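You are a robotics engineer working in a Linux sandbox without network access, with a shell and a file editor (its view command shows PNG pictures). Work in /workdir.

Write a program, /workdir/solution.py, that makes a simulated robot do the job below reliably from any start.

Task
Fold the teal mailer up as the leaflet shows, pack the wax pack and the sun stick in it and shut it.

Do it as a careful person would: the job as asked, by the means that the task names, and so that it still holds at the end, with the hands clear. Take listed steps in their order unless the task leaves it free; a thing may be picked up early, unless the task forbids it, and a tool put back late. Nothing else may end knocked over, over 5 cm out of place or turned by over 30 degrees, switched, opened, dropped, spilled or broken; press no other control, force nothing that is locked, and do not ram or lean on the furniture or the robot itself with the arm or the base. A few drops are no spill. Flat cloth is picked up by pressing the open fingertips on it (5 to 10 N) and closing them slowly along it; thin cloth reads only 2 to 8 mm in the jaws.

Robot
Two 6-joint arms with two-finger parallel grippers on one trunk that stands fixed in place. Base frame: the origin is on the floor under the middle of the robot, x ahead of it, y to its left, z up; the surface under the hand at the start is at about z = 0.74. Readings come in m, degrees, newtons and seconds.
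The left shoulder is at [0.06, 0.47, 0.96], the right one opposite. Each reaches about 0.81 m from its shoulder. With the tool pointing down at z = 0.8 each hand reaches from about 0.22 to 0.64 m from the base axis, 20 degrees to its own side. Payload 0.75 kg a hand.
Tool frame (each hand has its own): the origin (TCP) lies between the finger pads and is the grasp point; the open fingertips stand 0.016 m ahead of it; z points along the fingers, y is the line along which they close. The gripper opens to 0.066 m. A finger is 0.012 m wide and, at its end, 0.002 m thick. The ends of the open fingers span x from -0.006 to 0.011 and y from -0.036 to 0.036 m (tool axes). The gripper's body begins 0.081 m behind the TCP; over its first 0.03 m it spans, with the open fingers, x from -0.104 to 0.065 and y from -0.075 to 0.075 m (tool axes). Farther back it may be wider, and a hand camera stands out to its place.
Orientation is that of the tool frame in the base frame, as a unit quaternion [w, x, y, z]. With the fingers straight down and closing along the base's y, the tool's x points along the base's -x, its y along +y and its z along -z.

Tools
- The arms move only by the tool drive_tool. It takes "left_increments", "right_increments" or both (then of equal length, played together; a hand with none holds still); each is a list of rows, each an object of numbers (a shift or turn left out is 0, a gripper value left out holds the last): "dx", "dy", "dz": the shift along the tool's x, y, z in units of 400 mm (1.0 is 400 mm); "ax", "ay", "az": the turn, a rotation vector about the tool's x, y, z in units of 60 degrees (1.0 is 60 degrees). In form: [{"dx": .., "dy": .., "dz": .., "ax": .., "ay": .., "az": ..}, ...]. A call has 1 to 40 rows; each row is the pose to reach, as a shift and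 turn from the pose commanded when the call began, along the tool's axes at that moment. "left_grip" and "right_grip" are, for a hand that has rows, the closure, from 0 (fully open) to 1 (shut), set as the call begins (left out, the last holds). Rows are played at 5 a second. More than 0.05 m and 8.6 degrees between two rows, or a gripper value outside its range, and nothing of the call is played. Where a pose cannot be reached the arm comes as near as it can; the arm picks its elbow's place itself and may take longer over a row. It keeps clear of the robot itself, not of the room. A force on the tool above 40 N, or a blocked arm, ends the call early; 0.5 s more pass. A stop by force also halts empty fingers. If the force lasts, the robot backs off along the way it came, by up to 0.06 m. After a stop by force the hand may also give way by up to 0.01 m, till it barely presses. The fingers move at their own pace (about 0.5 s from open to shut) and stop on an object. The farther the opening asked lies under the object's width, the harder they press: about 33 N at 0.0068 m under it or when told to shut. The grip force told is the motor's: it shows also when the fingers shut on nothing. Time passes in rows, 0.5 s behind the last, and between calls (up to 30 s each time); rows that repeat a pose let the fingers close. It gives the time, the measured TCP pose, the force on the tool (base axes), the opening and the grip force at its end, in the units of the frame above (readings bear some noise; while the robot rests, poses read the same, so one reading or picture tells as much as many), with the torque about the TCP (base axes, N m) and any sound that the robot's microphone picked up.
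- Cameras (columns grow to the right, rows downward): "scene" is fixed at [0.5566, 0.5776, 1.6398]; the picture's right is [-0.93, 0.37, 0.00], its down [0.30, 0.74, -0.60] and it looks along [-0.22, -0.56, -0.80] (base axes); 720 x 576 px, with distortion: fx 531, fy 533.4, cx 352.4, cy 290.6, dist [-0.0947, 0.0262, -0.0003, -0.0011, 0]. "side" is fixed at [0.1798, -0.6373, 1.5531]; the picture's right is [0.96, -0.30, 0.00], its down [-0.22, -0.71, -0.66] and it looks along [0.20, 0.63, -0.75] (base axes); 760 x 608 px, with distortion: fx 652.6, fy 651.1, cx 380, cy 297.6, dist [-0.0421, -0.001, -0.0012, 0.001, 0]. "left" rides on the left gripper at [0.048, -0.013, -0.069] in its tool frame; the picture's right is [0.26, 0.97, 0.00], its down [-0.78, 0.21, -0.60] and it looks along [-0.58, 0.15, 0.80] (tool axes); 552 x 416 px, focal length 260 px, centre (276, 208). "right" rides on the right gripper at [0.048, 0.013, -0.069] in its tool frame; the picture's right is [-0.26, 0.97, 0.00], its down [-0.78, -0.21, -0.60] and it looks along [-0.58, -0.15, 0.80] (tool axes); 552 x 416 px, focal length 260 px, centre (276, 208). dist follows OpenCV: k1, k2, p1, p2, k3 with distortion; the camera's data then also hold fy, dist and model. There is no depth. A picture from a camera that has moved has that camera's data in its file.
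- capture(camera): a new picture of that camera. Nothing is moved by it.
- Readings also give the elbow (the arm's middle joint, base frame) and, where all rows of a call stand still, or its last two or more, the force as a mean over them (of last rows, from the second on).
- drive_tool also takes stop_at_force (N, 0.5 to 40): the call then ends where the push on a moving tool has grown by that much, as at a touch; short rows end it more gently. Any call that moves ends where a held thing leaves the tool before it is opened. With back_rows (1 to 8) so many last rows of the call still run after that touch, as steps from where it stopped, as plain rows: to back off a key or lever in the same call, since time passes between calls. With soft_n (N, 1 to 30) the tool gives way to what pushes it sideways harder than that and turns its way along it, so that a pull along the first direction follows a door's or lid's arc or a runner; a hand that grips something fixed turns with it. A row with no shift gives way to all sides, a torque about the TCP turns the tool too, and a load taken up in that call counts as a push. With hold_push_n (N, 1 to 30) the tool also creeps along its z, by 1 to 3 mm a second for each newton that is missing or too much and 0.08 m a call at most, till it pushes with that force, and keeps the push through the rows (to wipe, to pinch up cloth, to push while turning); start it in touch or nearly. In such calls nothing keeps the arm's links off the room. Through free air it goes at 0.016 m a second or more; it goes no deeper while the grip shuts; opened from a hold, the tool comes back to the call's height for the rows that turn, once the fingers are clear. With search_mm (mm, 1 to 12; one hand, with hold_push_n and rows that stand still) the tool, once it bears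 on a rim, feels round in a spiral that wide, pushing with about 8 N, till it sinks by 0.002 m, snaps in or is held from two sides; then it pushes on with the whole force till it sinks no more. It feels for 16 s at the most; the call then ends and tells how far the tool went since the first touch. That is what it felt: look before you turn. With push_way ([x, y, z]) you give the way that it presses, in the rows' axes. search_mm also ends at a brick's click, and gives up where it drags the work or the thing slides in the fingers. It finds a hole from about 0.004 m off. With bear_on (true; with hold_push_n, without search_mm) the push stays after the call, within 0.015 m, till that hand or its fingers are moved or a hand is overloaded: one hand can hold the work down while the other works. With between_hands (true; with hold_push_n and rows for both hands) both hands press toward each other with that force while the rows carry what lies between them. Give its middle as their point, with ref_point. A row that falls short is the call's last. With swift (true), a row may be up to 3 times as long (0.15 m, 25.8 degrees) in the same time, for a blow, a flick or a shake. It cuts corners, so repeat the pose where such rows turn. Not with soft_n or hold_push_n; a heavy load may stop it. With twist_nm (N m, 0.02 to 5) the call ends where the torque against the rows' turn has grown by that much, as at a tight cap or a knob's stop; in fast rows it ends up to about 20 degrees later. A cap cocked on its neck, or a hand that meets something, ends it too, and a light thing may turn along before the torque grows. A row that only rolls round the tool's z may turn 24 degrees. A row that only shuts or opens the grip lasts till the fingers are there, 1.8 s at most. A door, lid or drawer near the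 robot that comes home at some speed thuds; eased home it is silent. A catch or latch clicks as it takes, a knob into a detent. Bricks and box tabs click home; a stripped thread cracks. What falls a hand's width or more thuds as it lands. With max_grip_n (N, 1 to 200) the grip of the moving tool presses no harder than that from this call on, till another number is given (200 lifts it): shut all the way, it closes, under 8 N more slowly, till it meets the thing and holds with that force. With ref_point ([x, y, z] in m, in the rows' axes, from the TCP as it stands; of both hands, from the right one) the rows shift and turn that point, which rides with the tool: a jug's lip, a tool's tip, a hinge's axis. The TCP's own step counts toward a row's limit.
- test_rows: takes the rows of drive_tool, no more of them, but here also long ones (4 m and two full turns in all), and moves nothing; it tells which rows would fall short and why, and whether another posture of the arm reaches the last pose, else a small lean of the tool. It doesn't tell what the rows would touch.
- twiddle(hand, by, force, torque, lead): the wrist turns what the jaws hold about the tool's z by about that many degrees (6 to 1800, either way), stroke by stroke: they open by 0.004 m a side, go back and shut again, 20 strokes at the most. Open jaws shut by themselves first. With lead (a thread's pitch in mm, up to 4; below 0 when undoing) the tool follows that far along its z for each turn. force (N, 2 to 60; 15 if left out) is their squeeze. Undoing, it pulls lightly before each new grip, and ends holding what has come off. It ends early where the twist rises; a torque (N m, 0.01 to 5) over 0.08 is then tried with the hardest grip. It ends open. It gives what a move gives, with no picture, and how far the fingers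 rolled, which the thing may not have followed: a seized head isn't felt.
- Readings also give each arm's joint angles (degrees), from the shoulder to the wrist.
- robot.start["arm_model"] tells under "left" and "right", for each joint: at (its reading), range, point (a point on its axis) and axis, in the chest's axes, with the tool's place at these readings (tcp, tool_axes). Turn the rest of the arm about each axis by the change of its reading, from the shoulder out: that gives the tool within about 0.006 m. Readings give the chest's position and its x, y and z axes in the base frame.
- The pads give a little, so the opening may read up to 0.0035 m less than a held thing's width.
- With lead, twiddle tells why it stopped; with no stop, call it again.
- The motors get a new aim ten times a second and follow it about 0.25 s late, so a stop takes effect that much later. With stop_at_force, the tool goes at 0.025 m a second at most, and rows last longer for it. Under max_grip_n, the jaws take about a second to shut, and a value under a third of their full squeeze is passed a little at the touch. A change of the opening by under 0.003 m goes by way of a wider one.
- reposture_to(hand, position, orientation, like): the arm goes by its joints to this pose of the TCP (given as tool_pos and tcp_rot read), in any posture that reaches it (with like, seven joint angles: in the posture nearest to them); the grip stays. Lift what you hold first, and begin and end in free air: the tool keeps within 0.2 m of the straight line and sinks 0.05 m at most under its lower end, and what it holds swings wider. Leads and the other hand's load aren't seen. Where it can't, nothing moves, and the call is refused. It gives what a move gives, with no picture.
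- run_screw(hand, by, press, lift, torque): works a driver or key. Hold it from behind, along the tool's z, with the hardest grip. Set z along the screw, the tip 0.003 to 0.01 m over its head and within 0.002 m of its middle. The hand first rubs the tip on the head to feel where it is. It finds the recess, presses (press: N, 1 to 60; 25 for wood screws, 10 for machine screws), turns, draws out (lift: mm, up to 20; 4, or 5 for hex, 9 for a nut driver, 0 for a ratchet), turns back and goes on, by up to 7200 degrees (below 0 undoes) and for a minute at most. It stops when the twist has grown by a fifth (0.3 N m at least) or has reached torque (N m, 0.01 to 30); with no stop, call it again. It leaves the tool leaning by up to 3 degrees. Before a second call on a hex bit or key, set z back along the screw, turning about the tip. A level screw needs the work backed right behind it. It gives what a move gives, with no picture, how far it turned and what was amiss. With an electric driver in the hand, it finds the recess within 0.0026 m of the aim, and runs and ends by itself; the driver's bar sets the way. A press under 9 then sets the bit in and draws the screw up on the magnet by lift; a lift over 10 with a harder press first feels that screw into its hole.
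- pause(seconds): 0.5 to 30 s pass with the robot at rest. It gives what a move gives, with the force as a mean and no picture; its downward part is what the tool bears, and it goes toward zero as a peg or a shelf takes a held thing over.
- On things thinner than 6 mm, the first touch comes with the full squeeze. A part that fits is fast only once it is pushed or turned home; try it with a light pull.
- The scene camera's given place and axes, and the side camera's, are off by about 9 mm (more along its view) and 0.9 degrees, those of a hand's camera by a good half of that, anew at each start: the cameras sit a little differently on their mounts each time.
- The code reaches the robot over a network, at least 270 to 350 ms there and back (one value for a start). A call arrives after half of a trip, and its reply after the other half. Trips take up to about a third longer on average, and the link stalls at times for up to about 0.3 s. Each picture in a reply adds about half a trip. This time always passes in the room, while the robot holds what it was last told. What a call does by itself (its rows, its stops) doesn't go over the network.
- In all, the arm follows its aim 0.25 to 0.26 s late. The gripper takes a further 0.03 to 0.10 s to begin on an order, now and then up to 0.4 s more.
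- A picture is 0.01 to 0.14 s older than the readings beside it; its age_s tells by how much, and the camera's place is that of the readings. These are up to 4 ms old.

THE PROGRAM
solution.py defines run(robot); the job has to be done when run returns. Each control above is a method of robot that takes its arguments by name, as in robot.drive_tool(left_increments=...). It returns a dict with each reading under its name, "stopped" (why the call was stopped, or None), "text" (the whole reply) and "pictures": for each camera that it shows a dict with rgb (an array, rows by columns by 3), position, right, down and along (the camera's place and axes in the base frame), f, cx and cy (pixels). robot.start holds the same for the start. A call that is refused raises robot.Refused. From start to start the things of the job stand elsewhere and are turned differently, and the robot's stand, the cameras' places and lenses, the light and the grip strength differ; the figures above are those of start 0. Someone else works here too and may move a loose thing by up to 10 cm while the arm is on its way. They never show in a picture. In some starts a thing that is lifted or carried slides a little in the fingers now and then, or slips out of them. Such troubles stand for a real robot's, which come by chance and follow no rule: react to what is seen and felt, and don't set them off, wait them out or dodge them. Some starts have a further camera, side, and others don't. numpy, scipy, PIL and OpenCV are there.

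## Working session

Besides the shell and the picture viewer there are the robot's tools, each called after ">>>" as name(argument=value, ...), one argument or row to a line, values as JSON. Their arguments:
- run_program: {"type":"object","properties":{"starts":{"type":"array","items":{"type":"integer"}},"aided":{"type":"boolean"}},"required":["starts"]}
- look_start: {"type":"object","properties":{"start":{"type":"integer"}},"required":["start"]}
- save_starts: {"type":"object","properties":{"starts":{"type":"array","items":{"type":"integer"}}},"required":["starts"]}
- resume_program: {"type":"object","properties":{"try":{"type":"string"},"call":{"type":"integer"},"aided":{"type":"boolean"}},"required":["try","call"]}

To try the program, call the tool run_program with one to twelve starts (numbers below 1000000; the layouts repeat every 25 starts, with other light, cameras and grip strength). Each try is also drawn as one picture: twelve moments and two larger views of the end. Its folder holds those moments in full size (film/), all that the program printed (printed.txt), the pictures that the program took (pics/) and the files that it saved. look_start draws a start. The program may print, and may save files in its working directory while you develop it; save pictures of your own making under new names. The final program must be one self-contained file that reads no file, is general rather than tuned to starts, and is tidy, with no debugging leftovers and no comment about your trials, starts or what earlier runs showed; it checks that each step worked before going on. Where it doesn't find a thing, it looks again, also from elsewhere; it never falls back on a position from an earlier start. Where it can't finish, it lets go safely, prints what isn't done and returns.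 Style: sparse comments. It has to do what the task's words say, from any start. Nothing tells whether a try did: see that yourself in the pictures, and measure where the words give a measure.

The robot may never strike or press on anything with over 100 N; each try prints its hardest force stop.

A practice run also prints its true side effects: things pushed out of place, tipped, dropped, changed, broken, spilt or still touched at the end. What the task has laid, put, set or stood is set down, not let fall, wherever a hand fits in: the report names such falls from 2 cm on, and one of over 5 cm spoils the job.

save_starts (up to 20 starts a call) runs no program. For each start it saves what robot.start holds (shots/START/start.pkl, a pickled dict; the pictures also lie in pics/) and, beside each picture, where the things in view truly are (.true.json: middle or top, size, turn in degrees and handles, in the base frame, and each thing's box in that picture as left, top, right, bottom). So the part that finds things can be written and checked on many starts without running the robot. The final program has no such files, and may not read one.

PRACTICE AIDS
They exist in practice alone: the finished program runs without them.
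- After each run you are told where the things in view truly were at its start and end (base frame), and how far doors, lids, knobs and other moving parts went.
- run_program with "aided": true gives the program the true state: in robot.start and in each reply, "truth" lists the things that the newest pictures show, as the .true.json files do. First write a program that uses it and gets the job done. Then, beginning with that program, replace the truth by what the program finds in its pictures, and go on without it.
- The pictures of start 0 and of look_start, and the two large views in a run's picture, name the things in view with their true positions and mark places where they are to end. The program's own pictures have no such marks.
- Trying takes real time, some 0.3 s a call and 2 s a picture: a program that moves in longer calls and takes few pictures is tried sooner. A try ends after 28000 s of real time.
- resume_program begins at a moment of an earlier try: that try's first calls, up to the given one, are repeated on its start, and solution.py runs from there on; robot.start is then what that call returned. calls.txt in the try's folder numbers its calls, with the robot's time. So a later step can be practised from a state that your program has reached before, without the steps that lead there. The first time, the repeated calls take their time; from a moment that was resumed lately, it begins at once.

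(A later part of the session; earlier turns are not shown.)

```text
truly, at the end (base frame, m): teal mailer middle [0.399, -0.002, 0.741], turned -91.0 degrees; teal mailer left wall top middle [0.401, 0.078, 0.804], turned to 94.0 degrees (shut 90.0, open 0.0); teal mailer right wall top middle [0.397, -0.082, 0.804], turned to 94.0 degrees (shut 90.0, open 0.0); teal mailer left outer wall middle [0.401, 0.082, 0.773], turned to 89.6 degrees (shut 90.0, open 0.0); teal mailer left front ear middle [0.37, 0.079, 0.773], turned to 89.4 degrees (shut 90.0, open 0.0); teal mailer left inner wall middle [0.401, 0.075, 0.773], turned to 85.4 degrees (shut 90.0, open 0.0); teal mailer right outer wall middle [0.397, -0.085, 0.773], turned to 89.6 degrees (shut 90.0, open 0.0); teal mailer left lid wing middle [0.402, 0.069, 0.779], turned to 93.3 degrees (shut 90.0, open 0.0); teal mailer right front ear middle [0.367, -0.081, 0.773], turned to 89.4 degrees (shut 90.0, open 0.0); teal mailer right inner wall middle [0.397, -0.078, 0.773], turned to 85.4 degrees (shut 90.0, open 0.0); teal mailer right lid wing middle [0.399, -0.073, 0.779], turned to 92.6 degrees (shut 90.0, open 0.0); teal mailer lid middle [0.399, -0.002, 0.802], turned to 91.5 degrees (shut 90.0, open 0.0); teal mailer tuck flap middle [0.352, -0.001, 0.772], turned to 88.0 degrees (shut 90.0, open 0.0); teal mailer front wall middle [0.347, -0.001, 0.773], turned to 84.6 degrees (shut 90.0, open 0.0); teal mailer back wall middle [0.447, -0.003, 0.773], turned to 91.2 degrees (shut 90.0, open 0.0); leaflet middle [0.771, 0.032, 0.873], turned -86.0 degrees
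truly, parts that move: teal mailer right lid wing turns from 90 (shut) to 0 (open) degrees: 0 at the start, -0.4 to 172 on the way, 92.6 at the end; teal mailer lid turns from 90 (shut) to 0 (open) degrees: -0 at the start, -5.4 to 91.6 on the way, 91.5 at the end; teal mailer back wall turns from 90 (shut) to 0 (open) degrees: -0 at the start, -0 to 91.2 on the way, 91.2 at the end; teal mailer right back ear turns from 90 (shut) to 0 (open) degrees: 0 at the start, -40.6 to 162.9 on the way, 89.4 at the end; teal mailer tuck flap turns from 90 (shut) to 0 (open) degrees: -0 at the start, -0.4 to 117 on the way, 88 at the end; teal mailer left lid wing turns from 90 (shut) to 0 (open) degrees: 0 at the start, 0 to 172 on the way, 93.3 at the end; teal mailer front wall turns from 90 (shut) to 0 (open) degrees: 0 at the start, 0 to 144.3 on the way, 84.6 at the end; teal mailer left front ear turns from 90 (shut) to 0 (open) degrees: -0 at the start, -17.5 to 165.1 on the way, 89.4 at the end
The mailer is folded, packed and shut.

start 515: the program ran to its end; ended at 1385 s after 621 calls; force stops 0; side effects: none; picture: runs/087_start515/film.png
truly, at the start (base frame, m): teal mailer middle [0.426, -0.102, 0.741], turned -32.0 degrees; wax pack middle [0.46, 0.296, 0.75], turned 91.0 degrees; teal mailer inside top [0.428, -0.099, 0.743], turned -32.0 degrees; sun stick middle [0.37, -0.319, 0.749], turned -164.0 degrees; teal mailer front wall middle [0.383, -0.17, 0.741], turned to 0.0 degrees (shut 90.0, open 0.0); teal mailer left back ear middle [0.382, 0.019, 0.741], turned to 0.0 degrees (shut 90.0, open 0.0); teal mailer left lid wing middle [0.43, 0.083, 0.741], turned to 0.0 degrees (shut 90.0, open 0.0); teal mailer left wall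 top middle [0.299, -0.022, 0.741], turned to -0.0 degrees (shut 90.0, open 0.0); teal mailer left inner wall middle [0.27, -0.004, 0.741], turned to -0.0 degrees (shut 90.0, open 0.0); teal mailer right front ear middle [0.469, -0.223, 0.741], turned to -0.0 degrees (shut 90.0, open 0.0); teal mailer left outer wall middle [0.329, -0.041, 0.741], turned to -0.0 degrees (shut 90.0, open 0.0); teal mailer left front ear middle [0.298, -0.115, 0.741], turned to -0.0 degrees (shut 90.0, open 0.0); teal mailer right outer wall middle [0.523, -0.164, 0.741], turned to -0.0 degrees (shut 90.0, open 0.0); teal mailer back wall middle [0.469, -0.034, 0.741], turned to -0.0 degrees (shut 90.0, open 0.0); teal mailer lid middle [0.511, 0.033, 0.741], turned to -0.0 degrees (shut 90.0, open 0.0); teal mailer right wall top middle [0.553, -0.182, 0.741], turned to -0.0 degrees (shut 90.0, open 0.0)
truly, at the end (base frame, m): teal mailer middle [0.394, -0.003, 0.741], turned -91.0 degrees; teal mailer left wall top middle [0.396, 0.077, 0.804], turned to 94.2 degrees (shut 90.0, open 0.0); teal mailer right wall top middle [0.392, -0.083, 0.804], turned to 94.1 degrees (shut 90.0, open 0.0); teal mailer left outer wall middle [0.396, 0.08, 0.773], turned to 89.6 degrees (shut 90.0, open 0.0); teal mailer left front ear middle [0.365, 0.078, 0.773], turned to 89.4 degrees (shut 90.0, open 0.0); teal mailer left inner wall middle [0.396, 0.073, 0.773], turned to 85.1 degrees (shut 90.0, open 0.0); teal mailer right outer wall middle [0.392, -0.087, 0.773], turned to 89.6 degrees (shut 90.0, open 0.0); teal mailer right inner wall middle [0.392, -0.08, 0.773], turned to 85.3 degrees (shut 90.0, open 0.0); teal mailer right lid wing middle [0.394, -0.073, 0.779], turned to 94.3 degrees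 (shut 90.0, open 0.0); teal mailer lid middle [0.394, -0.003, 0.802], turned to 91.5 degrees (shut 90.0, open 0.0); teal mailer front wall middle [0.342, -0.002, 0.773], turned to 85.0 degrees (shut 90.0, open 0.0); teal mailer back wall middle [0.442, -0.004, 0.773], turned to 91.2 degrees (shut 90.0, open 0.0)
truly, parts that move: teal mailer front wall turns from 90 (shut) to 0 (open) degrees: 0 at the start, 0 to 144 on the way, 85 at the end; teal mailer left back ear turns from 90 (shut) to 0 (open) degrees: 0 at the start, -27.8 to 172 on the way, 89.4 at the end; teal mailer left lid wing turns from 90 (shut) to 0 (open) degrees: 0 at the start, 0 to 172 on the way, 92.3 at the end; teal mailer left wall top turns from 90 (shut) to 0 (open) degrees: -0 at the start, -0 to 98.9 on the way, 94.2 at the end; teal mailer left inner wall turns from 90 (shut) to 0 (open) degrees: -0 at the start, -0 to 108.4 on the way, 85.1 at the end; teal mailer right front ear turns from 90 (shut) to 0 (open) degrees: -0 at the start, -16.6 to 160.3 on the way, 89.7 at the end; teal mailer left outer wall turns from 90 (shut) to 0 (open) degrees: -0 at the start, -2.3 to 90.6 on the way, 89.6 at the end; teal mailer left front ear turns from 90 (shut) to 0 (open) degrees: -0 at the start, -17.4 to 160.7 on the way, 89.4 at the end
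The mailer is folded, packed and shut.

start 516: the program ran to its end; ended at 1453 s after 646 calls; force stops 0; side effects: none; picture: runs/087_start516/film.png
truly, at the start (base frame, m): teal mailer middle [0.385, 0.022, 0.741], turned -43.0 degrees; wax pack middle [0.33, 0.305, 0.75], turned 133.0 degrees; teal mailer inside top [0.388, 0.025, 0.743], turned -43.0 degrees; sun stick middle [0.367, -0.305, 0.749], turned 129.0 degrees; teal mailer right front ear middle [0.406, -0.104, 0.741], turned to -0.0 degrees (shut 90.0, open 0.0); teal mailer front wall middle [0.331, -0.036, 0.741], turned to 0.0 degrees (shut 90.0, open 0.0); teal mailer left back ear middle [0.364, 0.149, 0.741], turned to 0.0 degrees (shut 90.0, open 0.0); teal mailer left wall top middle [0.275, 0.124, 0.741], turned to -0.0 degrees (shut 90.0, open 0.0); teal mailer left outer wall middle [0.3, 0.1, 0.741], turned to -0.0 degrees (shut 90.0, open 0.0); teal mailer left inner wall middle [0.25, 0.147, 0.741], turned to -0.0 degrees (shut 90.0, open 0.0); teal mailer left lid wing middle [0.423, 0.204, 0.741], turned to 0.0 degrees (shut 90.0, open 0.0); teal mailer right outer wall middle [0.47, -0.055, 0.741], turned to -0.0 degrees (shut 90.0, open 0.0); teal mailer left front ear middle [0.257, 0.033, 0.741], turned to -0.0 degrees (shut 90.0, open 0.0); teal mailer back wall middle [0.44, 0.082, 0.741], turned to -0.0 degrees (shut 90.0, open 0.0); teal mailer right wall top middle [0.495, -0.079, 0.741], turned to -0.0 degrees (shut 90.0, open 0.0); teal mailer right inner wall middle [0.52, -0.102, 0.741], turned to -0.0 degrees (shut 90.0, open 0.0)
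truly, at the end (base frame, m): teal mailer middle [0.406, -0.01, 0.741], turned -90.0 degrees; teal mailer left wall top middle [0.406, 0.07, 0.805], turned to 89.0 degrees (shut 90.0, open 0.0); teal mailer right wall top middle [0.407, -0.09, 0.804], turned to 92.5 degrees (shut 90.0, open 0.0); teal mailer left outer wall middle [0.406, 0.074, 0.773], turned to 89.6 degrees (shut 90.0, open 0.0); teal mailer left front ear middle [0.375, 0.07, 0.774], turned to 89.4 degrees (shut 90.0, open 0.0); teal mailer right outer wall middle [0.407, -0.093, 0.773], turned to 89.6 degrees (shut 90.0, open 0.0); teal mailer right front ear middle [0.376, -0.09, 0.774], turned to 89.4 degrees (shut 90.0, open 0.0); teal mailer left inner wall middle [0.406, 0.067, 0.774], turned to 90.4 degrees (shut 90.0, open 0.0); teal mailer right inner wall middle [0.407, -0.086, 0.774], turned to 86.8 degrees (shut 90.0, open 0.0); teal mailer lid middle [0.407, -0.01, 0.802], turned to 91.5 degrees (shut 90.0, open 0.0); teal mailer tuck flap middle [0.36, -0.01, 0.772], turned to 87.9 degrees (shut 90.0, open 0.0); teal mailer front wall middle [0.354, -0.01, 0.772], turned to 84.1 degrees (shut 90.0, open 0.0); teal mailer back wall middle [0.455, -0.01, 0.773], turned to 91.2 degrees (shut 90.0, open 0.0)
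truly, parts that move: teal mailer right front ear turns from 90 (shut) to 0 (open) degrees: -0 at the start, -14.9 to 166.7 on the way, 89.4 at the end; teal mailer front wall turns from 90 (shut) to 0 (open) degrees: 0 at the start, 0 to 143.7 on the way, 84.1 at the end; teal mailer left back ear turns from 90 (shut) to 0 (open) degrees: 0 at the start, -33.4 to 172 on the way, 89.4 at the end; teal mailer left wall top turns from 90 (shut) to 0 (open) degrees: -0 at the start, -0 to 98.1 on the way, 89 at the end; teal mailer left outer wall turns from 90 (shut) to 0 (open) degrees: -0 at the start, -2.2 to 90.9 on the way, 89.6 at the end; teal mailer left inner wall turns from 90 (shut) to 0 (open) degrees: -0 at the start, -0 to 108.8 on the way, 90.4 at the end; teal mailer left lid wing turns from 90 (shut) to 0 (open) degrees: 0 at the start, -0.1 to 172 on the way, 92.8 at the end; teal mailer right outer wall turns from 90 (shut) to 0 (open) degrees: -0 at the start, -0.2 to 90.9 on the way, 89.6 at the end
The mailer is folded, packed and shut.

start 517: the program ran to its end; ended at 1660 s after 707 calls; force stops 0; side effects: none; picture: runs/087_start517/film.png
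truly, at the start (base frame, m): teal mailer middle [0.505, -0.022, 0.741], turned 98.0 degrees; wax pack middle [0.457, 0.368, 0.75], turned 24.0 degrees; teal mailer inside top [0.501, -0.023, 0.743], turned 98.0 degrees; sun stick middle [0.339, -0.35, 0.749], turned -66.0 degrees; teal mailer left lid wing middle [0.36, -0.137, 0.741], turned to 0.0 degrees (shut 90.0, open 0.0); teal mailer right lid wing middle [0.335, 0.051, 0.741], turned to 0.0 degrees (shut 90.0, open 0.0); teal mailer tuck flap middle [0.272, -0.053, 0.741], turned to -0.0 degrees (shut 90.0, open 0.0); teal mailer right back ear middle [0.413, 0.068, 0.741], turned to 0.0 degrees (shut 90.0, open 0.0); teal mailer lid middle [0.347, -0.043, 0.741], turned to -0.0 degrees (shut 90.0, open 0.0); teal mailer left back ear middle [0.44, -0.133, 0.741], turned to 0.0 degrees (shut 90.0, open 0.0); teal mailer right wall top middle [0.485, 0.126, 0.741], turned to -0.0 degrees (shut 90.0, open 0.0); teal mailer right inner wall middle [0.481, 0.16, 0.741], turned to -0.0 degrees (shut 90.0, open 0.0); teal mailer back wall middle [0.425, -0.033, 0.741], turned to -0.0 degrees (shut 90.0, open 0.0); teal mailer right outer wall middle [0.49, 0.092, 0.741], turned to -0.0 degrees (shut 90.0, open 0.0); teal mailer left outer wall middle [0.52, -0.136, 0.741], turned to -0.0 degrees (shut 90.0, open 0.0); teal mailer left wall top middle [0.525, -0.171, 0.741], turned to -0.0 degrees (shut 90.0, open 0.0)
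truly, at the end (base frame, m): teal mailer left wall top middle [0.404, 0.075, 0.805], turned to 87.7 degrees (shut 90.0, open 0.0); teal mailer right wall top middle [0.405, -0.086, 0.804], turned to 94.6 degrees (shut 90.0, open 0.0); teal mailer left outer wall middle [0.404, 0.078, 0.773], turned to 89.6 degrees (shut 90.0, open 0.0); teal mailer left front ear middle [0.374, 0.074, 0.773], turned to 89.4 degrees (shut 90.0, open 0.0); teal mailer right outer wall middle [0.405, -0.089, 0.773], turned to 89.6 degrees (shut 90.0, open 0.0); teal mailer right front ear middle [0.374, -0.086, 0.773], turned to 89.4 degrees (shut 90.0, open 0.0); teal mailer left inner wall middle [0.404, 0.071, 0.774], turned to 91.6 degrees (shut 90.0, open 0.0); teal mailer right inner wall middle [0.405, -0.082, 0.773], turned to 84.8 degrees (shut 90.0, open 0.0); teal mailer right lid wing middle [0.406, -0.078, 0.779], turned to 89.1 degrees (shut 90.0, open 0.0); teal mailer lid middle [0.404, -0.006, 0.802], turned to 91.5 degrees (shut 90.0, open 0.0); teal mailer tuck flap middle [0.358, -0.006, 0.772], turned to 88.0 degrees (shut 90.0, open 0.0); teal mailer front wall middle [0.352, -0.006, 0.773], turned to 84.9 degrees (shut 90.0, open 0.0); teal mailer back wall middle [0.453, -0.005, 0.773], turned to 91.2 degrees (shut 90.0, open 0.0); leaflet middle [0.758, -0.125, 0.873], turned -82.0 degrees
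truly, parts that move: teal mailer left lid wing turns from 90 (shut) to 0 (open) degrees: 0 at the start, 0 to 172 on the way, 93 at the end; teal mailer right lid wing turns from 90 (shut) to 0 (open) degrees: 0 at the start, -0.8 to 172 on the way, 89.1 at the end; teal mailer tuck flap turns from 90 (shut) to 0 (open) degrees: -0 at the start, -0.3 to 117.4 on the way, 88 at the end; teal mailer right back ear turns from 90 (shut) to 0 (open) degrees: 0 at the start, -28.4 to 172 on the way, 89.4 at the end; teal mailer lid turns from 90 (shut) to 0 (open) degrees: -0 at the start, -3.5 to 91.6 on the way, 91.5 at the end; teal mailer left back ear turns from 90 (shut) to 0 (open) degrees: 0 at the start, -29.1 to 172 on the way, 89.4 at the end; teal mailer right wall top turns from 90 (shut) to 0 (open) degrees: -0 at the start, -0.1 to 98.4 on the way, 94.6 at the end; teal mailer right inner wall turns from 90 (shut) to 0 (open) degrees: -0 at the start, -0.1 to 108.8 on the way, 84.8 at the end
The mailer is folded, packed and shut.

start 518: the program ran to its end; ended at 1405 s after 642 calls; force stops 0; side effects: none; picture: runs/087_start518/film.png
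truly, at the start (base frame, m): teal mailer middle [0.3, 0.004, 0.741], turned -103.0 degrees; wax pack middle [0.419, 0.232, 0.75], turned -165.0 degrees; teal mailer inside top [0.303, 0.003, 0.743], turned -103.0 degrees; sun stick middle [0.328, -0.272, 0.749], turned -13.0 degrees; teal mailer right back ear middle [0.353, -0.113, 0.741], turned to 0.0 degrees (shut 90.0, open 0.0); teal mailer right outer wall middle [0.273, -0.108, 0.741], turned to -0.0 degrees (shut 90.0, open 0.0); teal mailer right wall top middle [0.265, -0.142, 0.741], turned to -0.0 degrees (shut 90.0, open 0.0); teal mailer right inner wall middle [0.257, -0.175, 0.741], turned to -0.0 degrees (shut 90.0, open 0.0); teal mailer right lid wing middle [0.433, -0.125, 0.741], turned to 0.0 degrees (shut 90.0, open 0.0); teal mailer back wall middle [0.378, -0.015, 0.741], turned to -0.0 degrees (shut 90.0, open 0.0); teal mailer left outer wall middle [0.326, 0.116, 0.741], turned to -0.0 degrees (shut 90.0, open 0.0); teal mailer left wall top middle [0.334, 0.15, 0.741], turned to -0.0 degrees (shut 90.0, open 0.0); teal mailer left inner wall middle [0.342, 0.183, 0.741], turned to -0.0 degrees (shut 90.0, open 0.0); teal mailer right front ear middle [0.199, -0.077, 0.741], turned to -0.0 degrees (shut 90.0, open 0.0); teal mailer left front ear middle [0.246, 0.121, 0.741], turned to -0.0 degrees (shut 90.0, open 0.0); teal mailer lid middle [0.455, -0.033, 0.741], turned to -0.0 degrees (shut 90.0, open 0.0)
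truly, at the end (base frame, m): teal mailer middle [0.394, -0.006, 0.742], turned -88.0 degrees; teal mailer left wall top middle [0.391, 0.075, 0.804], turned to 91.9 degrees (shut 90.0, open 0.0); teal mailer right wall top middle [0.396, -0.086, 0.804], turned to 95.0 degrees (shut 90.0, open 0.0); teal mailer left outer wall middle [0.391, 0.078, 0.773], turned to 89.6 degrees (shut 90.0, open 0.0); teal mailer left inner wall middle [0.391, 0.071, 0.774], turned to 87.4 degrees (shut 90.0, open 0.0); teal mailer right outer wall middle [0.396, -0.089, 0.773], turned to 89.6 degrees (shut 90.0, open 0.0); teal mailer left lid wing middle [0.393, 0.065, 0.779], turned to 93.4 degrees (shut 90.0, open 0.0); teal mailer right inner wall middle [0.396, -0.082, 0.773], turned to 84.4 degrees (shut 90.0, open 0.0); teal mailer right lid wing middle [0.398, -0.077, 0.779], turned to 92.2 degrees (shut 90.0, open 0.0); teal mailer lid middle [0.394, -0.006, 0.802], turned to 91.5 degrees (shut 90.0, open 0.0); teal mailer tuck flap middle [0.347, -0.007, 0.772], turned to 88.0 degrees (shut 90.0, open 0.0); teal mailer front wall middle [0.342, -0.007, 0.773], turned to 85.8 degrees (shut 90.0, open 0.0); teal mailer back wall middle [0.442, -0.004, 0.773], turned to 91.2 degrees (shut 90.0, open 0.0); leaflet middle [0.702, 0.146, 0.873], turned -85.0 degrees
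truly, parts that move: teal mailer right back ear turns from 90 (shut) to 0 (open) degrees: 0 at the start, -29.8 to 172 on the way, 89.4 at the end; teal mailer right outer wall turns from 90 (shut) to 0 (open) degrees: -0 at the start, -0.1 to 90.7 on the way, 89.6 at the end; teal mailer right wall top turns from 90 (shut) to 0 (open) degrees: -0 at the start, -0 to 99.1 on the way, 95 at the end; teal mailer right inner wall turns from 90 (shut) to 0 (open) degrees: -0 at the start, -0 to 107.8 on the way, 84.4 at the end; teal mailer right lid wing turns from 90 (shut) to 0 (open) degrees: 0 at the start, -1 to 172 on the way, 92.2 at the end; teal mailer back wall turns from 90 (shut) to 0 (open) degrees: -0 at the start, -0.1 to 91.2 on the way, 91.2 at the end; teal mailer left outer wall turns from 90 (shut) to 0 (open) degrees: -0 at the start, -2.8 to 90.7 on the way, 89.6 at the end; teal mailer left wall top turns from 90 (shut) to 0 (open) degrees: -0 at the start, -0.1 to 99 on the way, 91.9 at the end
packing the wax pack: the wax pack is no longer there
The mailer is folded, packed and shut.

start 519: the program ran to its end; ended at 1971 s after 833 calls; force stops 0; side effects: none; picture: runs/087_start519/film.png
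truly, at the start (base frame, m): teal mailer middle [0.412, -0.06, 0.741], turned 102.0 degrees; wax pack middle [0.317, 0.288, 0.75], turned 150.0 degrees; teal mailer inside top [0.408, -0.061, 0.743], turned 102.0 degrees; sun stick middle [0.355, -0.314, 0.749], turned -104.0 degrees; teal mailer right inner wall middle [0.372, 0.12, 0.741], turned to -0.0 degrees (shut 90.0, open 0.0); teal mailer right wall top middle [0.379, 0.086, 0.741], turned to -0.0 degrees (shut 90.0, open 0.0); teal mailer right outer wall middle [0.387, 0.052, 0.741], turned to -0.0 degrees (shut 90.0, open 0.0); teal mailer right back ear middle [0.313, 0.022, 0.741], turned to 0.0 degrees (shut 90.0, open 0.0); teal mailer right front ear middle [0.467, 0.056, 0.741], turned to -0.0 degrees (shut 90.0, open 0.0); teal mailer right lid wing middle [0.236, -0.001, 0.741], turned to 0.0 degrees (shut 90.0, open 0.0); teal mailer left inner wall middle [0.451, -0.239, 0.741], turned to -0.0 degrees (shut 90.0, open 0.0); teal mailer left wall top middle [0.444, -0.206, 0.741], turned to -0.0 degrees (shut 90.0, open 0.0); teal mailer left back ear middle [0.356, -0.176, 0.741], turned to 0.0 degrees (shut 90.0, open 0.0); teal mailer left outer wall middle [0.436, -0.172, 0.741], turned to -0.0 degrees (shut 90.0, open 0.0); teal mailer back wall middle [0.333, -0.077, 0.741], turned to -0.0 degrees (shut 90.0, open 0.0); teal mailer left lid wing middle [0.277, -0.187, 0.741], turned to 0.0 degrees (shut 90.0, open 0.0)
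truly, at the end (base frame, m): teal mailer middle [0.428, -0.019, 0.741], turned -102.0 degrees; wax pack middle [0.439, 0.005, 0.753], turned -14.0 degrees; sun stick middle [0.429, -0.054, 0.752], turned -3.0 degrees; teal mailer left wall top middle [0.444, 0.059, 0.804], turned to 91.1 degrees (shut 90.0, open 0.0); teal mailer right wall top middle [0.411, -0.098, 0.804], turned to 94.6 degrees (shut 90.0, open 0.0); teal mailer left lid wing middle [0.439, 0.051, 0.812], turned to 93.4 degrees (shut 90.0, open 0.0); teal mailer right lid wing middle [0.41, -0.088, 0.812], turned to 92.7 degrees (shut 90.0, open 0.0); teal mailer right outer wall middle [0.411, -0.101, 0.773], turned to 89.6 degrees (shut 90.0, open 0.0); teal mailer left outer wall middle [0.445, 0.063, 0.773], turned to 89.6 degrees (shut 90.0, open 0.0); teal mailer right inner wall middle [0.412, -0.094, 0.773], turned to 84.7 degrees (shut 90.0, open 0.0); teal mailer tuck flap middle [0.372, -0.008, 0.854], turned to 43.1 degrees (shut 90.0, open 0.0); teal mailer lid middle [0.437, -0.021, 0.831], turned to 54.9 degrees (shut 90.0, open 0.0); teal mailer front wall middle [0.38, -0.009, 0.773], turned to 91.2 degrees (shut 90.0, open 0.0); teal mailer back wall middle [0.475, -0.029, 0.773], turned to 90.5 degrees (shut 90.0, open 0.0)
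truly, parts that move: teal mailer right inner wall turns from 90 (shut) to 0 (open) degrees: -0 at the start, -0 to 109 on the way, 84.7 at the end; teal mailer right wall top turns from 90 (shut) to 0 (open) degrees: -0 at the start, -0.7 to 99 on the way, 94.6 at the end; teal mailer right outer wall turns from 90 (shut) to 0 (open) degrees: -0 at the start, -0.2 to 90.7 on the way, 89.6 at the end; teal mailer right back ear turns from 90 (shut) to 0 (open) degrees: 0 at the start, -27.8 to 172 on the way, 89.8 at the end; teal mailer right front ear turns from 90 (shut) to 0 (open) degrees: -0 at the start, -19 to 163 on the way, 89.8 at the end; teal mailer right lid wing turns from 90 (shut) to 0 (open) degrees: 0 at the start, -0.9 to 172 on the way, 92.7 at the end; teal mailer left inner wall turns from 90 (shut) to 0 (open) degrees: -0 at the start, -0 to 109.2 on the way, 87.8 at the end; teal mailer left wall top turns from 90 (shut) to 0 (open) degrees: -0 at the start, -0 to 98.5 on the way, 91.1 at the end
raising the back wall: the right wrist is at its limit
Not done: shutting the lid

start 520: the program ran to its end; ended at 1550 s after 658 calls; force stops 0; side effects: none; picture: runs/087_start520/film.png
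truly, at the start (base frame, m): teal mailer middle [0.383, -0.073, 0.741], turned -105.0 degrees; wax pack middle [0.322, 0.274, 0.75], turned -65.0 degrees; teal mailer inside top [0.386, -0.074, 0.743], turned -105.0 degrees; sun stick middle [0.463, -0.28, 0.749], turned -32.0 degrees; teal mailer left front ear middle [0.333, 0.046, 0.741], turned to -0.0 degrees (shut 90.0, open 0.0); teal mailer left wall top middle [0.422, 0.072, 0.741], turned to -0.0 degrees (shut 90.0, open 0.0); teal mailer left inner wall middle [0.431, 0.104, 0.741], turned to -0.0 degrees (shut 90.0, open 0.0); teal mailer left outer wall middle [0.413, 0.038, 0.741], turned to -0.0 degrees (shut 90.0, open 0.0); teal mailer right outer wall middle [0.352, -0.184, 0.741], turned to -0.0 degrees (shut 90.0, open 0.0); teal mailer right front ear middle [0.28, -0.15, 0.741], turned to -0.0 degrees (shut 90.0, open 0.0); teal mailer right wall top middle [0.343, -0.217, 0.741], turned to -0.0 degrees (shut 90.0, open 0.0); teal mailer right inner wall middle [0.334, -0.25, 0.741], turned to -0.0 degrees (shut 90.0, open 0.0); teal mailer front wall middle [0.305, -0.052, 0.741], turned to 0.0 degrees (shut 90.0, open 0.0); teal mailer left back ear middle [0.485, 0.004, 0.741], turned to 0.0 degrees (shut 90.0, open 0.0); teal mailer right back ear middle [0.432, -0.191, 0.741], turned to 0.0 degrees (shut 90.0, open 0.0); teal mailer back wall middle [0.46, -0.094, 0.741], turned to -0.0 degrees (shut 90.0, open 0.0)
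truly, at the end (base frame, m): teal mailer middle [0.407, -0.012, 0.741], turned -89.0 degrees; teal mailer left wall top middle [0.405, 0.068, 0.805], turned to 89.7 degrees (shut 90.0, open 0.0); teal mailer right wall top middle [0.409, -0.093, 0.805], turned to 88.9 degrees (shut 90.0, open 0.0); teal mailer left outer wall middle [0.405, 0.071, 0.773], turned to 89.6 degrees (shut 90.0, open 0.0); teal mailer left front ear middle [0.373, 0.067, 0.774], turned to 89.4 degrees (shut 90.0, open 0.0); teal mailer left inner wall middle [0.405, 0.064, 0.774], turned to 89.6 degrees (shut 90.0, open 0.0); teal mailer right front ear middle [0.378, -0.093, 0.774], turned to 89.8 degrees (shut 90.0, open 0.0); teal mailer right outer wall middle [0.409, -0.096, 0.773], turned to 89.6 degrees (shut 90.0, open 0.0); teal mailer right inner wall middle [0.409, -0.089, 0.774], turned to 90.4 degrees (shut 90.0, open 0.0); teal mailer lid middle [0.407, -0.012, 0.802], turned to 91.5 degrees (shut 90.0, open 0.0); teal mailer front wall middle [0.354, -0.014, 0.772], turned to 83.0 degrees (shut 90.0, open 0.0); teal mailer back wall middle [0.455, -0.011, 0.773], turned to 91.2 degrees (shut 90.0, open 0.0); leaflet middle [0.735, -0.201, 0.873], turned -96.0 degrees
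truly, parts that move: teal mailer left front ear turns from 90 (shut) to 0 (open) degrees: -0 at the start, -17.4 to 165 on the way, 89.4 at the end; teal mailer left wall top turns from 90 (shut) to 0 (open) degrees: -0 at the start, -0 to 99.2 on the way, 89.7 at the end; teal mailer left inner wall turns from 90 (shut) to 0 (open) degrees: -0 at the start, -0 to 108.3 on the way, 89.6 at the end; teal mailer left outer wall turns from 90 (shut) to 0 (open) degrees: -0 at the start, -1.3 to 90.6 on the way, 89.6 at the end; teal mailer right outer wall turns from 90 (shut) to 0 (open) degrees: -0 at the start, -0.2 to 90.7 on the way, 89.6 at the end; teal mailer right front ear turns from 90 (shut) to 0 (open) degrees: -0 at the start, -17.2 to 98.5 on the way, 89.8 at the end; teal mailer right wall top turns from 90 (shut) to 0 (open) degrees: -0 at the start, -0 to 99.1 on the way, 88.9 at the end; teal mailer right inner wall turns from 90 (shut) to 0 (open) degrees: -0 at the start, -0 to 108.8 on the way, 90.4 at the end
The mailer is folded, packed and shut.

start 521: the program ran to its end; ended at 2102 s after 1012 calls; force stops 1, the hardest at 40 N; side effects: none; picture: runs/087_start521/film.png
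truly, at the start (base frame, m): teal mailer middle [0.343, -0.077, 0.741], turned -103.0 degrees; wax pack middle [0.525, 0.271, 0.75], turned 118.0 degrees; teal mailer inside top [0.346, -0.077, 0.743], turned -103.0 degrees; sun stick middle [0.588, -0.312, 0.749], turned 152.0 degrees; teal mailer right lid wing middle [0.475, -0.206, 0.741], turned to 0.0 degrees (shut 90.0, open 0.0); teal mailer right back ear middle [0.396, -0.193, 0.741], turned to 0.0 degrees (shut 90.0, open 0.0); teal mailer right wall top middle [0.308, -0.222, 0.741], turned to -0.0 degrees (shut 90.0, open 0.0); teal mailer right outer wall middle [0.316, -0.188, 0.741], turned to -0.0 degrees (shut 90.0, open 0.0); teal mailer right inner wall middle [0.3, -0.255, 0.741], turned to -0.0 degrees (shut 90.0, open 0.0); teal mailer lid middle [0.498, -0.114, 0.741], turned to -0.0 degrees (shut 90.0, open 0.0); teal mailer back wall middle [0.421, -0.095, 0.741], turned to -0.0 degrees (shut 90.0, open 0.0); teal mailer tuck flap middle [0.571, -0.131, 0.741], turned to -0.0 degrees (shut 90.0, open 0.0); teal mailer right front ear middle [0.242, -0.157, 0.741], turned to -0.0 degrees (shut 90.0, open 0.0); teal mailer left lid wing middle [0.519, -0.021, 0.741], turned to 0.0 degrees (shut 90.0, open 0.0); teal mailer left back ear middle [0.443, 0.004, 0.741], turned to 0.0 degrees (shut 90.0, open 0.0); teal mailer front wall middle [0.265, -0.058, 0.741], turned to 0.0 degrees (shut 90.0, open 0.0)
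truly, at the end (base frame, m): teal mailer middle [0.48, -0.028, 0.741], turned -125.0 degrees; wax pack middle [0.499, -0.009, 0.753], turned -35.0 degrees; teal mailer inside top [0.483, -0.03, 0.743], turned -125.0 degrees; sun stick middle [0.457, -0.073, 0.752], turned 158.0 degrees; teal mailer right lid wing middle [0.449, -0.09, 0.827], turned to 98.1 degrees (shut 90.0, open 0.0); teal mailer right wall top middle [0.434, -0.094, 0.805], turned to 82.3 degrees (shut 90.0, open 0.0); teal mailer right back ear middle [0.461, -0.112, 0.774], turned to 89.7 degrees (shut 90.0, open 0.0); teal mailer right outer wall middle [0.432, -0.097, 0.773], turned to 89.6 degrees (shut 90.0, open 0.0); teal mailer right inner wall middle [0.436, -0.091, 0.775], turned to 97.0 degrees (shut 90.0, open 0.0); teal mailer left wall top middle [0.525, 0.038, 0.805], turned to 81.7 degrees (shut 90.0, open 0.0); teal mailer tuck flap middle [0.457, -0.012, 0.872], turned to 65.2 degrees (shut 90.0, open 0.0); teal mailer left lid wing middle [0.528, 0.024, 0.827], turned to 93.6 degrees (shut 90.0, open 0.0); teal mailer left outer wall middle [0.527, 0.041, 0.773], turned to 89.6 degrees (shut 90.0, open 0.0); teal mailer left inner wall middle [0.523, 0.035, 0.775], turned to 97.6 degrees (shut 90.0, open 0.0); teal mailer front wall middle [0.44, 0.0, 0.773], turned to 91.2 degrees (shut 90.0, open 0.0); teal mailer lid middle [0.503, -0.044, 0.841], turned to 45.8 degrees (shut 90.0, open 0.0)
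truly, parts that move: teal mailer right lid wing turns from 90 (shut) to 0 (open) degrees: 0 at the start, -3.7 to 172 on the way, 98.1 at the end; teal mailer right back ear turns from 90 (shut) to 0 (open) degrees: 0 at the start, -17.1 to 170.1 on the way, 89.7 at the end; teal mailer right wall top turns from 90 (shut) to 0 (open) degrees: -0 at the start, -0 to 98.3 on the way, 82.3 at the end; teal mailer right outer wall turns from 90 (shut) to 0 (open) degrees: -0 at the start, -0.2 to 90.6 on the way, 89.6 at the end; teal mailer right inner wall turns from 90 (shut) to 0 (open) degrees: -0 at the start, -0.1 to 108.9 on the way, 97 at the end; teal mailer lid turns from 90 (shut) to 0 (open) degrees: -0 at the start, -2.8 to 79.6 on the way, 45.8 at the end; teal mailer back wall turns from 90 (shut) to 0 (open) degrees: -0 at the start, -0.1 to 87 on the way, 82.3 at the end; teal mailer tuck flap turns from 90 (shut) to 0 (open) degrees: -0 at the start, -0.4 to 114.2 on the way, 65.2 at the end
raising the back wall: the left back ear stayed flat
raising the back wall: the left back ear stayed flat
raising the back wall: the left back ear stayed flat
raising the back wall: a move was stopped: stopped in row 9 (left hand): the force on the tool passed its limit at 40 N (the readings are from after the stop); the commanded pose is now the measured one
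shutting the lid: the left hand cannot reach [0.593 0.102 0.978]
shutting the lid: the left hand cannot reach [0.594 0.103 0.978]
shutting the lid: the left hand cannot reach [0.595 0.103 0.978]
Not done: shutting the lid

start 522: the program ran to its end; ended at 1517 s after 668 calls; force stops 0; side effects: none; picture: runs/087_start522/film.png
truly, at the start (base frame, m): teal mailer middle [0.312, -0.022, 0.741], turned 155.0 degrees; wax pack middle [0.495, 0.284, 0.75], turned -45.0 degrees; teal mailer inside top [0.31, -0.026, 0.743], turned 155.0 degrees; sun stick middle [0.473, -0.298, 0.749], turned 106.0 degrees; teal mailer front wall middle [0.346, 0.051, 0.741], turned to -0.0 degrees (shut 90.0, open 0.0); teal mailer right front ear middle [0.253, 0.092, 0.741], turned to -0.0 degrees (shut 90.0, open 0.0); teal mailer left lid wing middle [0.332, -0.206, 0.741], turned to 0.0 degrees (shut 90.0, open 0.0); teal mailer left front ear middle [0.437, 0.007, 0.741], turned to -0.0 degrees (shut 90.0, open 0.0); teal mailer left back ear middle [0.371, -0.136, 0.741], turned to 0.0 degrees (shut 90.0, open 0.0); teal mailer right outer wall middle [0.208, 0.026, 0.741], turned to -0.0 degrees (shut 90.0, open 0.0); teal mailer lid middle [0.245, -0.167, 0.741], turned to -0.0 degrees (shut 90.0, open 0.0); teal mailer right wall top middle [0.176, 0.041, 0.741], turned to -0.0 degrees (shut 90.0, open 0.0); teal mailer back wall middle [0.278, -0.095, 0.741], turned to -0.0 degrees (shut 90.0, open 0.0); teal mailer tuck flap middle [0.214, -0.235, 0.741], turned to -0.0 degrees (shut 90.0, open 0.0); teal mailer left outer wall middle [0.416, -0.07, 0.741], turned to -0.0 degrees (shut 90.0, open 0.0); teal mailer left wall top middle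 [0.448, -0.085, 0.741], turned to -0.0 degrees (shut 90.0, open 0.0)
truly, at the end (base frame, m): teal mailer middle [0.406, -0.018, 0.741], turned -90.0 degrees; teal mailer left wall top middle [0.406, 0.062, 0.804], turned to 93.2 degrees (shut 90.0, open 0.0); teal mailer right wall top middle [0.406, -0.098, 0.804], turned to 94.4 degrees (shut 90.0, open 0.0); teal mailer left outer wall middle [0.406, 0.066, 0.773], turned to 89.6 degrees (shut 90.0, open 0.0); teal mailer left front ear middle [0.376, 0.062, 0.773], turned to 89.4 degrees (shut 90.0, open 0.0); teal mailer right outer wall middle [0.406, -0.101, 0.773], turned to 89.6 degrees (shut 90.0, open 0.0); teal mailer left inner wall middle [0.406, 0.058, 0.773], turned to 86.1 degrees (shut 90.0, open 0.0); teal mailer right front ear middle [0.376, -0.098, 0.773], turned to 89.4 degrees (shut 90.0, open 0.0); teal mailer left lid wing middle [0.408, 0.052, 0.779], turned to 94.8 degrees (shut 90.0, open 0.0); teal mailer right inner wall middle [0.406, -0.094, 0.773], turned to 84.9 degrees (shut 90.0, open 0.0); teal mailer right lid wing middle [0.408, -0.089, 0.779], turned to 92.6 degrees (shut 90.0, open 0.0); teal mailer lid middle [0.407, -0.018, 0.802], turned to 91.5 degrees (shut 90.0, open 0.0); teal mailer tuck flap middle [0.36, -0.018, 0.772], turned to 88.0 degrees (shut 90.0, open 0.0); teal mailer front wall middle [0.355, -0.018, 0.773], turned to 85.3 degrees (shut 90.0, open 0.0); teal mailer back wall middle [0.455, -0.018, 0.773], turned to 91.2 degrees (shut 90.0, open 0.0); leaflet middle [0.777, -0.096, 0.873], turned -89.0 degrees
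truly, parts that move: teal mailer front wall turns from 90 (shut) to 0 (open) degrees: -0 at the start, -0 to 143.1 on the way, 85.3 at the end; teal mailer right front ear turns from 90 (shut) to 0 (open) degrees: -0 at the start, -14.2 to 157.9 on the way, 89.4 at the end; teal mailer left lid wing turns from 90 (shut) to 0 (open) degrees: 0 at the start, 0 to 172 on the way, 94.8 at the end; teal mailer left front ear turns from 90 (shut) to 0 (open) degrees: -0 at the start, -15.5 to 161.4 on the way, 89.4 at the end; teal mailer left back ear turns from 90 (shut) to 0 (open) degrees: 0 at the start, -30.3 to 170.4 on the way, 89.4 at the end; teal mailer right outer wall turns from 90 (shut) to 0 (open) degrees: -0 at the start, -0.2 to 90.5 on the way, 89.6 at the end; teal mailer lid turns from 90 (shut) to 0 (open) degrees: -0 at the start, -3.5 to 91.6 on the way, 91.5 at the end; teal mailer right wall top turns from 90 (shut) to 0 (open) degrees: -0 at the start, -1.6 to 95.1 on the way, 94.4 at the end
The mailer is folded, packed and shut.

start 523: the program ran to its end; ended at 1461 s after 658 calls; force stops 0; side effects: none; picture: runs/087_start523/film.png
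truly, at the start (base frame, m): teal mailer middle [0.482, -0.038, 0.741], turned 125.0 degrees; wax pack middle [0.367, 0.355, 0.75], turned -121.0 degrees; teal mailer inside top [0.479, -0.04, 0.743], turned 125.0 degrees; sun stick middle [0.364, -0.292, 0.749], turned -38.0 degrees; teal mailer right inner wall middle [0.378, 0.114, 0.741], turned to -0.0 degrees (shut 90.0, open 0.0); teal mailer lid middle [0.351, -0.128, 0.741], turned to -0.0 degrees (shut 90.0, open 0.0); teal mailer right wall top middle [0.397, 0.086, 0.741], turned to -0.0 degrees (shut 90.0, open 0.0); teal mailer tuck flap middle [0.289, -0.171, 0.741], turned to -0.0 degrees (shut 90.0, open 0.0); teal mailer right lid wing middle [0.297, -0.05, 0.741], turned to 0.0 degrees (shut 90.0, open 0.0); teal mailer back wall middle [0.416, -0.083, 0.741], turned to -0.0 degrees (shut 90.0, open 0.0); teal mailer right outer wall middle [0.417, 0.057, 0.741], turned to -0.0 degrees (shut 90.0, open 0.0); teal mailer left lid wing middle [0.405, -0.206, 0.741], turned to 0.0 degrees (shut 90.0, open 0.0); teal mailer right back ear middle [0.359, 0.001, 0.741], turned to 0.0 degrees (shut 90.0, open 0.0); teal mailer right front ear middle [0.489, 0.091, 0.741], turned to -0.0 degrees (shut 90.0, open 0.0); teal mailer left back ear middle [0.475, -0.166, 0.741], turned to 0.0 degrees (shut 90.0, open 0.0); teal mailer left outer wall middle [0.547, -0.132, 0.741], turned to -0.0 degrees (shut 90.0, open 0.0)
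truly, at the end (base frame, m): teal mailer middle [0.407, 0.002, 0.741], turned -91.0 degrees; teal mailer left wall top middle [0.409, 0.083, 0.805], turned to 88.0 degrees (shut 90.0, open 0.0); teal mailer right wall top middle [0.406, -0.078, 0.804], turned to 92.2 degrees (shut 90.0, open 0.0); teal mailer left outer wall middle [0.409, 0.086, 0.773], turned to 89.6 degrees (shut 90.0, open 0.0); teal mailer left front ear middle [0.378, 0.083, 0.773], turned to 89.4 degrees (shut 90.0, open 0.0); teal mailer left inner wall middle [0.409, 0.079, 0.774], turned to 91.3 degrees (shut 90.0, open 0.0); teal mailer right outer wall middle [0.406, -0.081, 0.773], turned to 89.6 degrees (shut 90.0, open 0.0); teal mailer right front ear middle [0.375, -0.077, 0.773], turned to 89.4 degrees (shut 90.0, open 0.0); teal mailer right inner wall middle [0.406, -0.074, 0.774], turned to 87.2 degrees (shut 90.0, open 0.0); teal mailer lid middle [0.408, 0.002, 0.802], turned to 91.5 degrees (shut 90.0, open 0.0); teal mailer tuck flap middle [0.361, 0.003, 0.772], turned to 88.0 degrees (shut 90.0, open 0.0); teal mailer front wall middle [0.355, 0.003, 0.773], turned to 84.3 degrees (shut 90.0, open 0.0); teal mailer back wall middle [0.456, 0.002, 0.773], turned to 91.2 degrees (shut 90.0, open 0.0); leaflet middle [0.772, -0.112, 0.873], turned -87.0 degrees
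truly, parts that move: teal mailer right inner wall turns from 90 (shut) to 0 (open) degrees: -0 at the start, -0.1 to 108.1 on the way, 87.2 at the end; teal mailer lid turns from 90 (shut) to 0 (open) degrees: -0 at the start, -6.2 to 91.6 on the way, 91.5 at the end; teal mailer right wall top turns from 90 (shut) to 0 (open) degrees: -0 at the start, -0 to 99.4 on the way, 92.2 at the end; teal mailer tuck flap turns from 90 (shut) to 0 (open) degrees: -0 at the start, -0.3 to 117.5 on the way, 88 at the end; teal mailer right lid wing turns from 90 (shut) to 0 (open) degrees: 0 at the start, -0.1 to 172 on the way, 91.6 at the end; teal mailer back wall turns from 90 (shut) to 0 (open) degrees: -0 at the start, -0.1 to 91.2 on the way, 91.2 at the end; teal mailer right outer wall turns from 90 (shut) to 0 (open) degrees: -0 at the start, -0.2 to 90.6 on the way, 89.6 at the end; teal mailer left lid wing turns from 90 (shut) to 0 (open) degrees: 0 at the start, 0 to 172 on the way, 93.8 at the end
The mailer is folded, packed and shut.
```

```bash
cd /workdir; for s in 519 521; do tail -1 runs/087_start$s/calls.txt; grep -n pause runs/087_start$s/calls.txt | tail -11 | awk -F'[: ]' '{printf "%s ",$2}'; echo; done; ./mm.py 087_start519 16 4 360 scene 0; cp tmp/m.png tmp/m519.png; ls runs/087_start519/pics | tail -4; ls runs/087_start521/pics | tail -4
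```

```text
833 1971.1 s capture
397 466 592 605 669 697 721 746 773 798 825 
1012 2101.6 s capture
467 490 500 567 651 772 784 845 874 900 929 
870_left.json
870_left.png
871_right.json
871_right.png
996_left.json
996_left.png
997_right.json
997_right.png
```

View /workdir/tmp/m519.png

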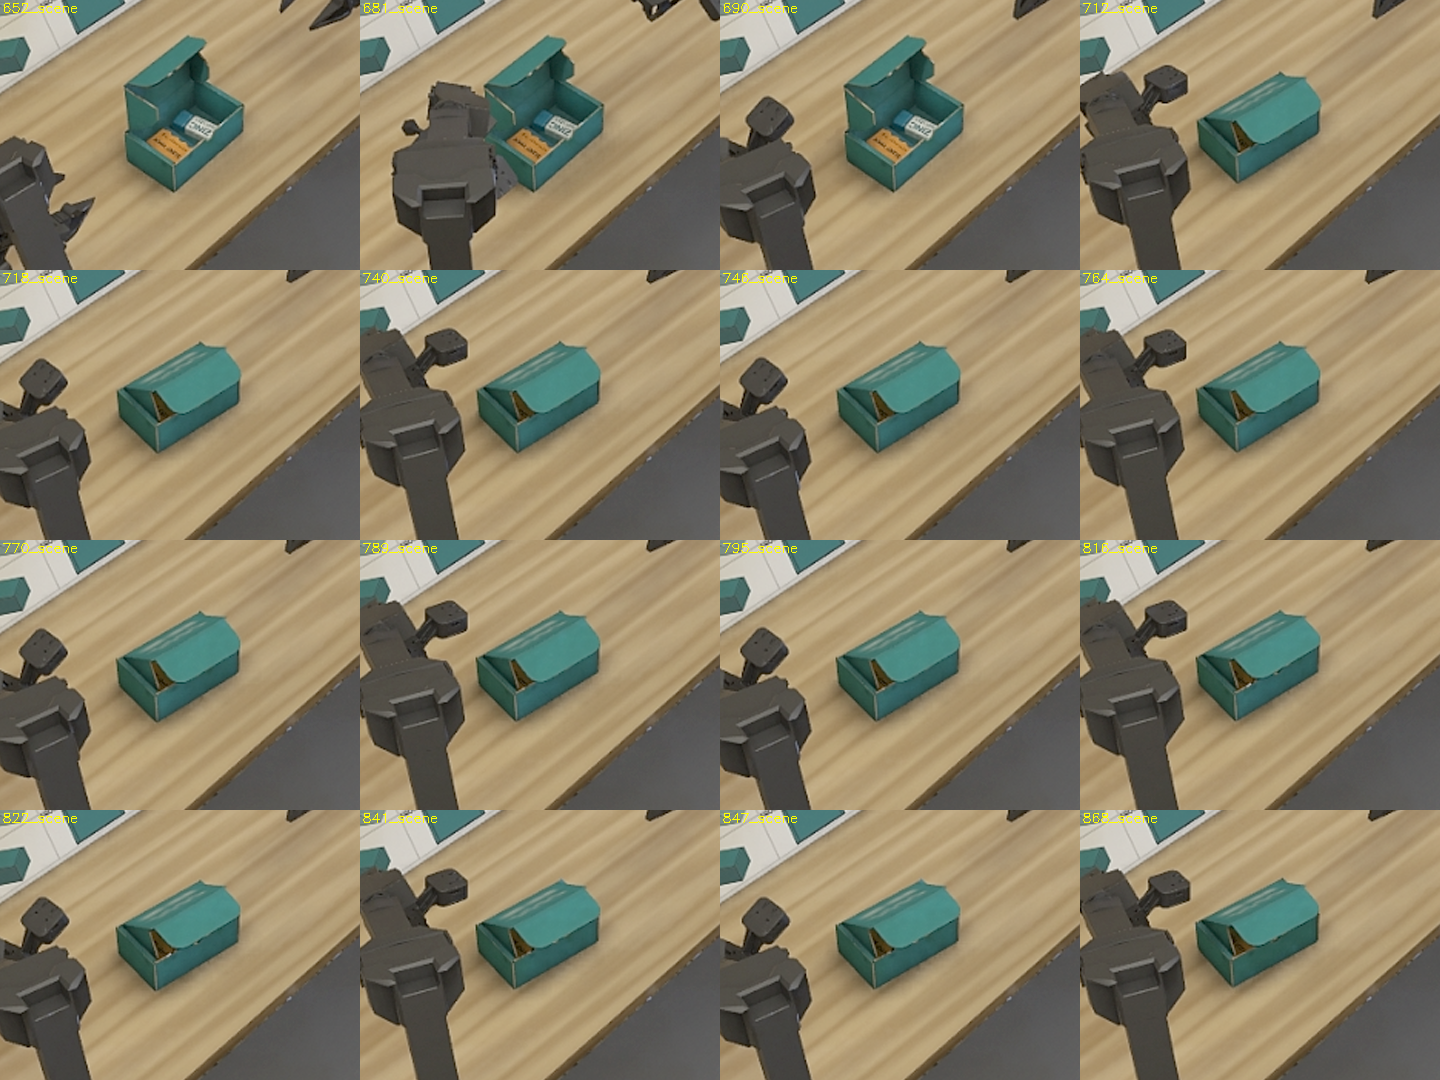

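```bash
cd /workdir; ./mm.py 087_start521 12 4 300 scene 6; cp tmp/m.png tmp/a.png; ls runs/087_start519/pics | grep png | sort -n | awk -F_ '$1>=650 && $1<=716' | tr '\n' ' '; echo; ls runs/087_start521/pics | grep png | sort -n | tail -75 | head -30 | tr '\n' ' '; sed -n '640,672p' runs/087_start519/calls.txt | awk '{printf "%s:%s ",$1,substr($4,1,3)}'; echo; sed -n '815,850p' runs/087_start521/calls.txt | awk '{printf "%s:%s ",$1,substr($4,1,3)}'
```

```text
652_scene.png 653_side.png 654_left.png 655_right.png 681_scene.png 682_side.png 683_left.png 684_right.png 690_scene.png 691_side.png 692_left.png 693_right.png 712_scene.png 713_side.png 714_left.png 715_right.png 
754_left.png 756_left.png 772_left.png 775_scene.png 776_side.png 777_left.png 778_right.png 783_scene.png 784_side.png 785_left.png 786_right.png 829_scene.png 830_side.png 831_left.png 832_right.png 857_scene.png 858_side.png 859_left.png 860_right.png 866_scene.png 867_side.png 868_left.png 869_right.png 886_scene.png 887_side.png 888_left.png 889_right.png 892_scene.png 893_side.png 894_left.png 640:dri 641:dri 642:dri 643:cap 644:cap 645:cap 646:cap 647:dri 648:dri 649:dri 650:dri 651:dri 652:cap 653:cap 654:cap 655:cap 656:dri 657:dri 658:dri 659:dri 660:dri 661:dri 662:dri 663:dri 664:dri 665:dri 666:dri 667:dri 668:dri 669:pau 670:dri 671:dri 672:dri 
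815:dri 816:dri 817:dri 818:dri 819:dri 820:dri 821:cap 822:cap 823:cap 824:cap 825:dri 826:dri 827:dri 828:dri 829:dri 830:cap 831:cap 832:cap 833:cap 834:dri 835:dri 836:dri 837:dri 838:dri 839:dri 840:dri 841:dri 842:dri 843:dri 844:dri 845:pau 846:dri 847:dri 848:dri 849:dri 850:cap 
```

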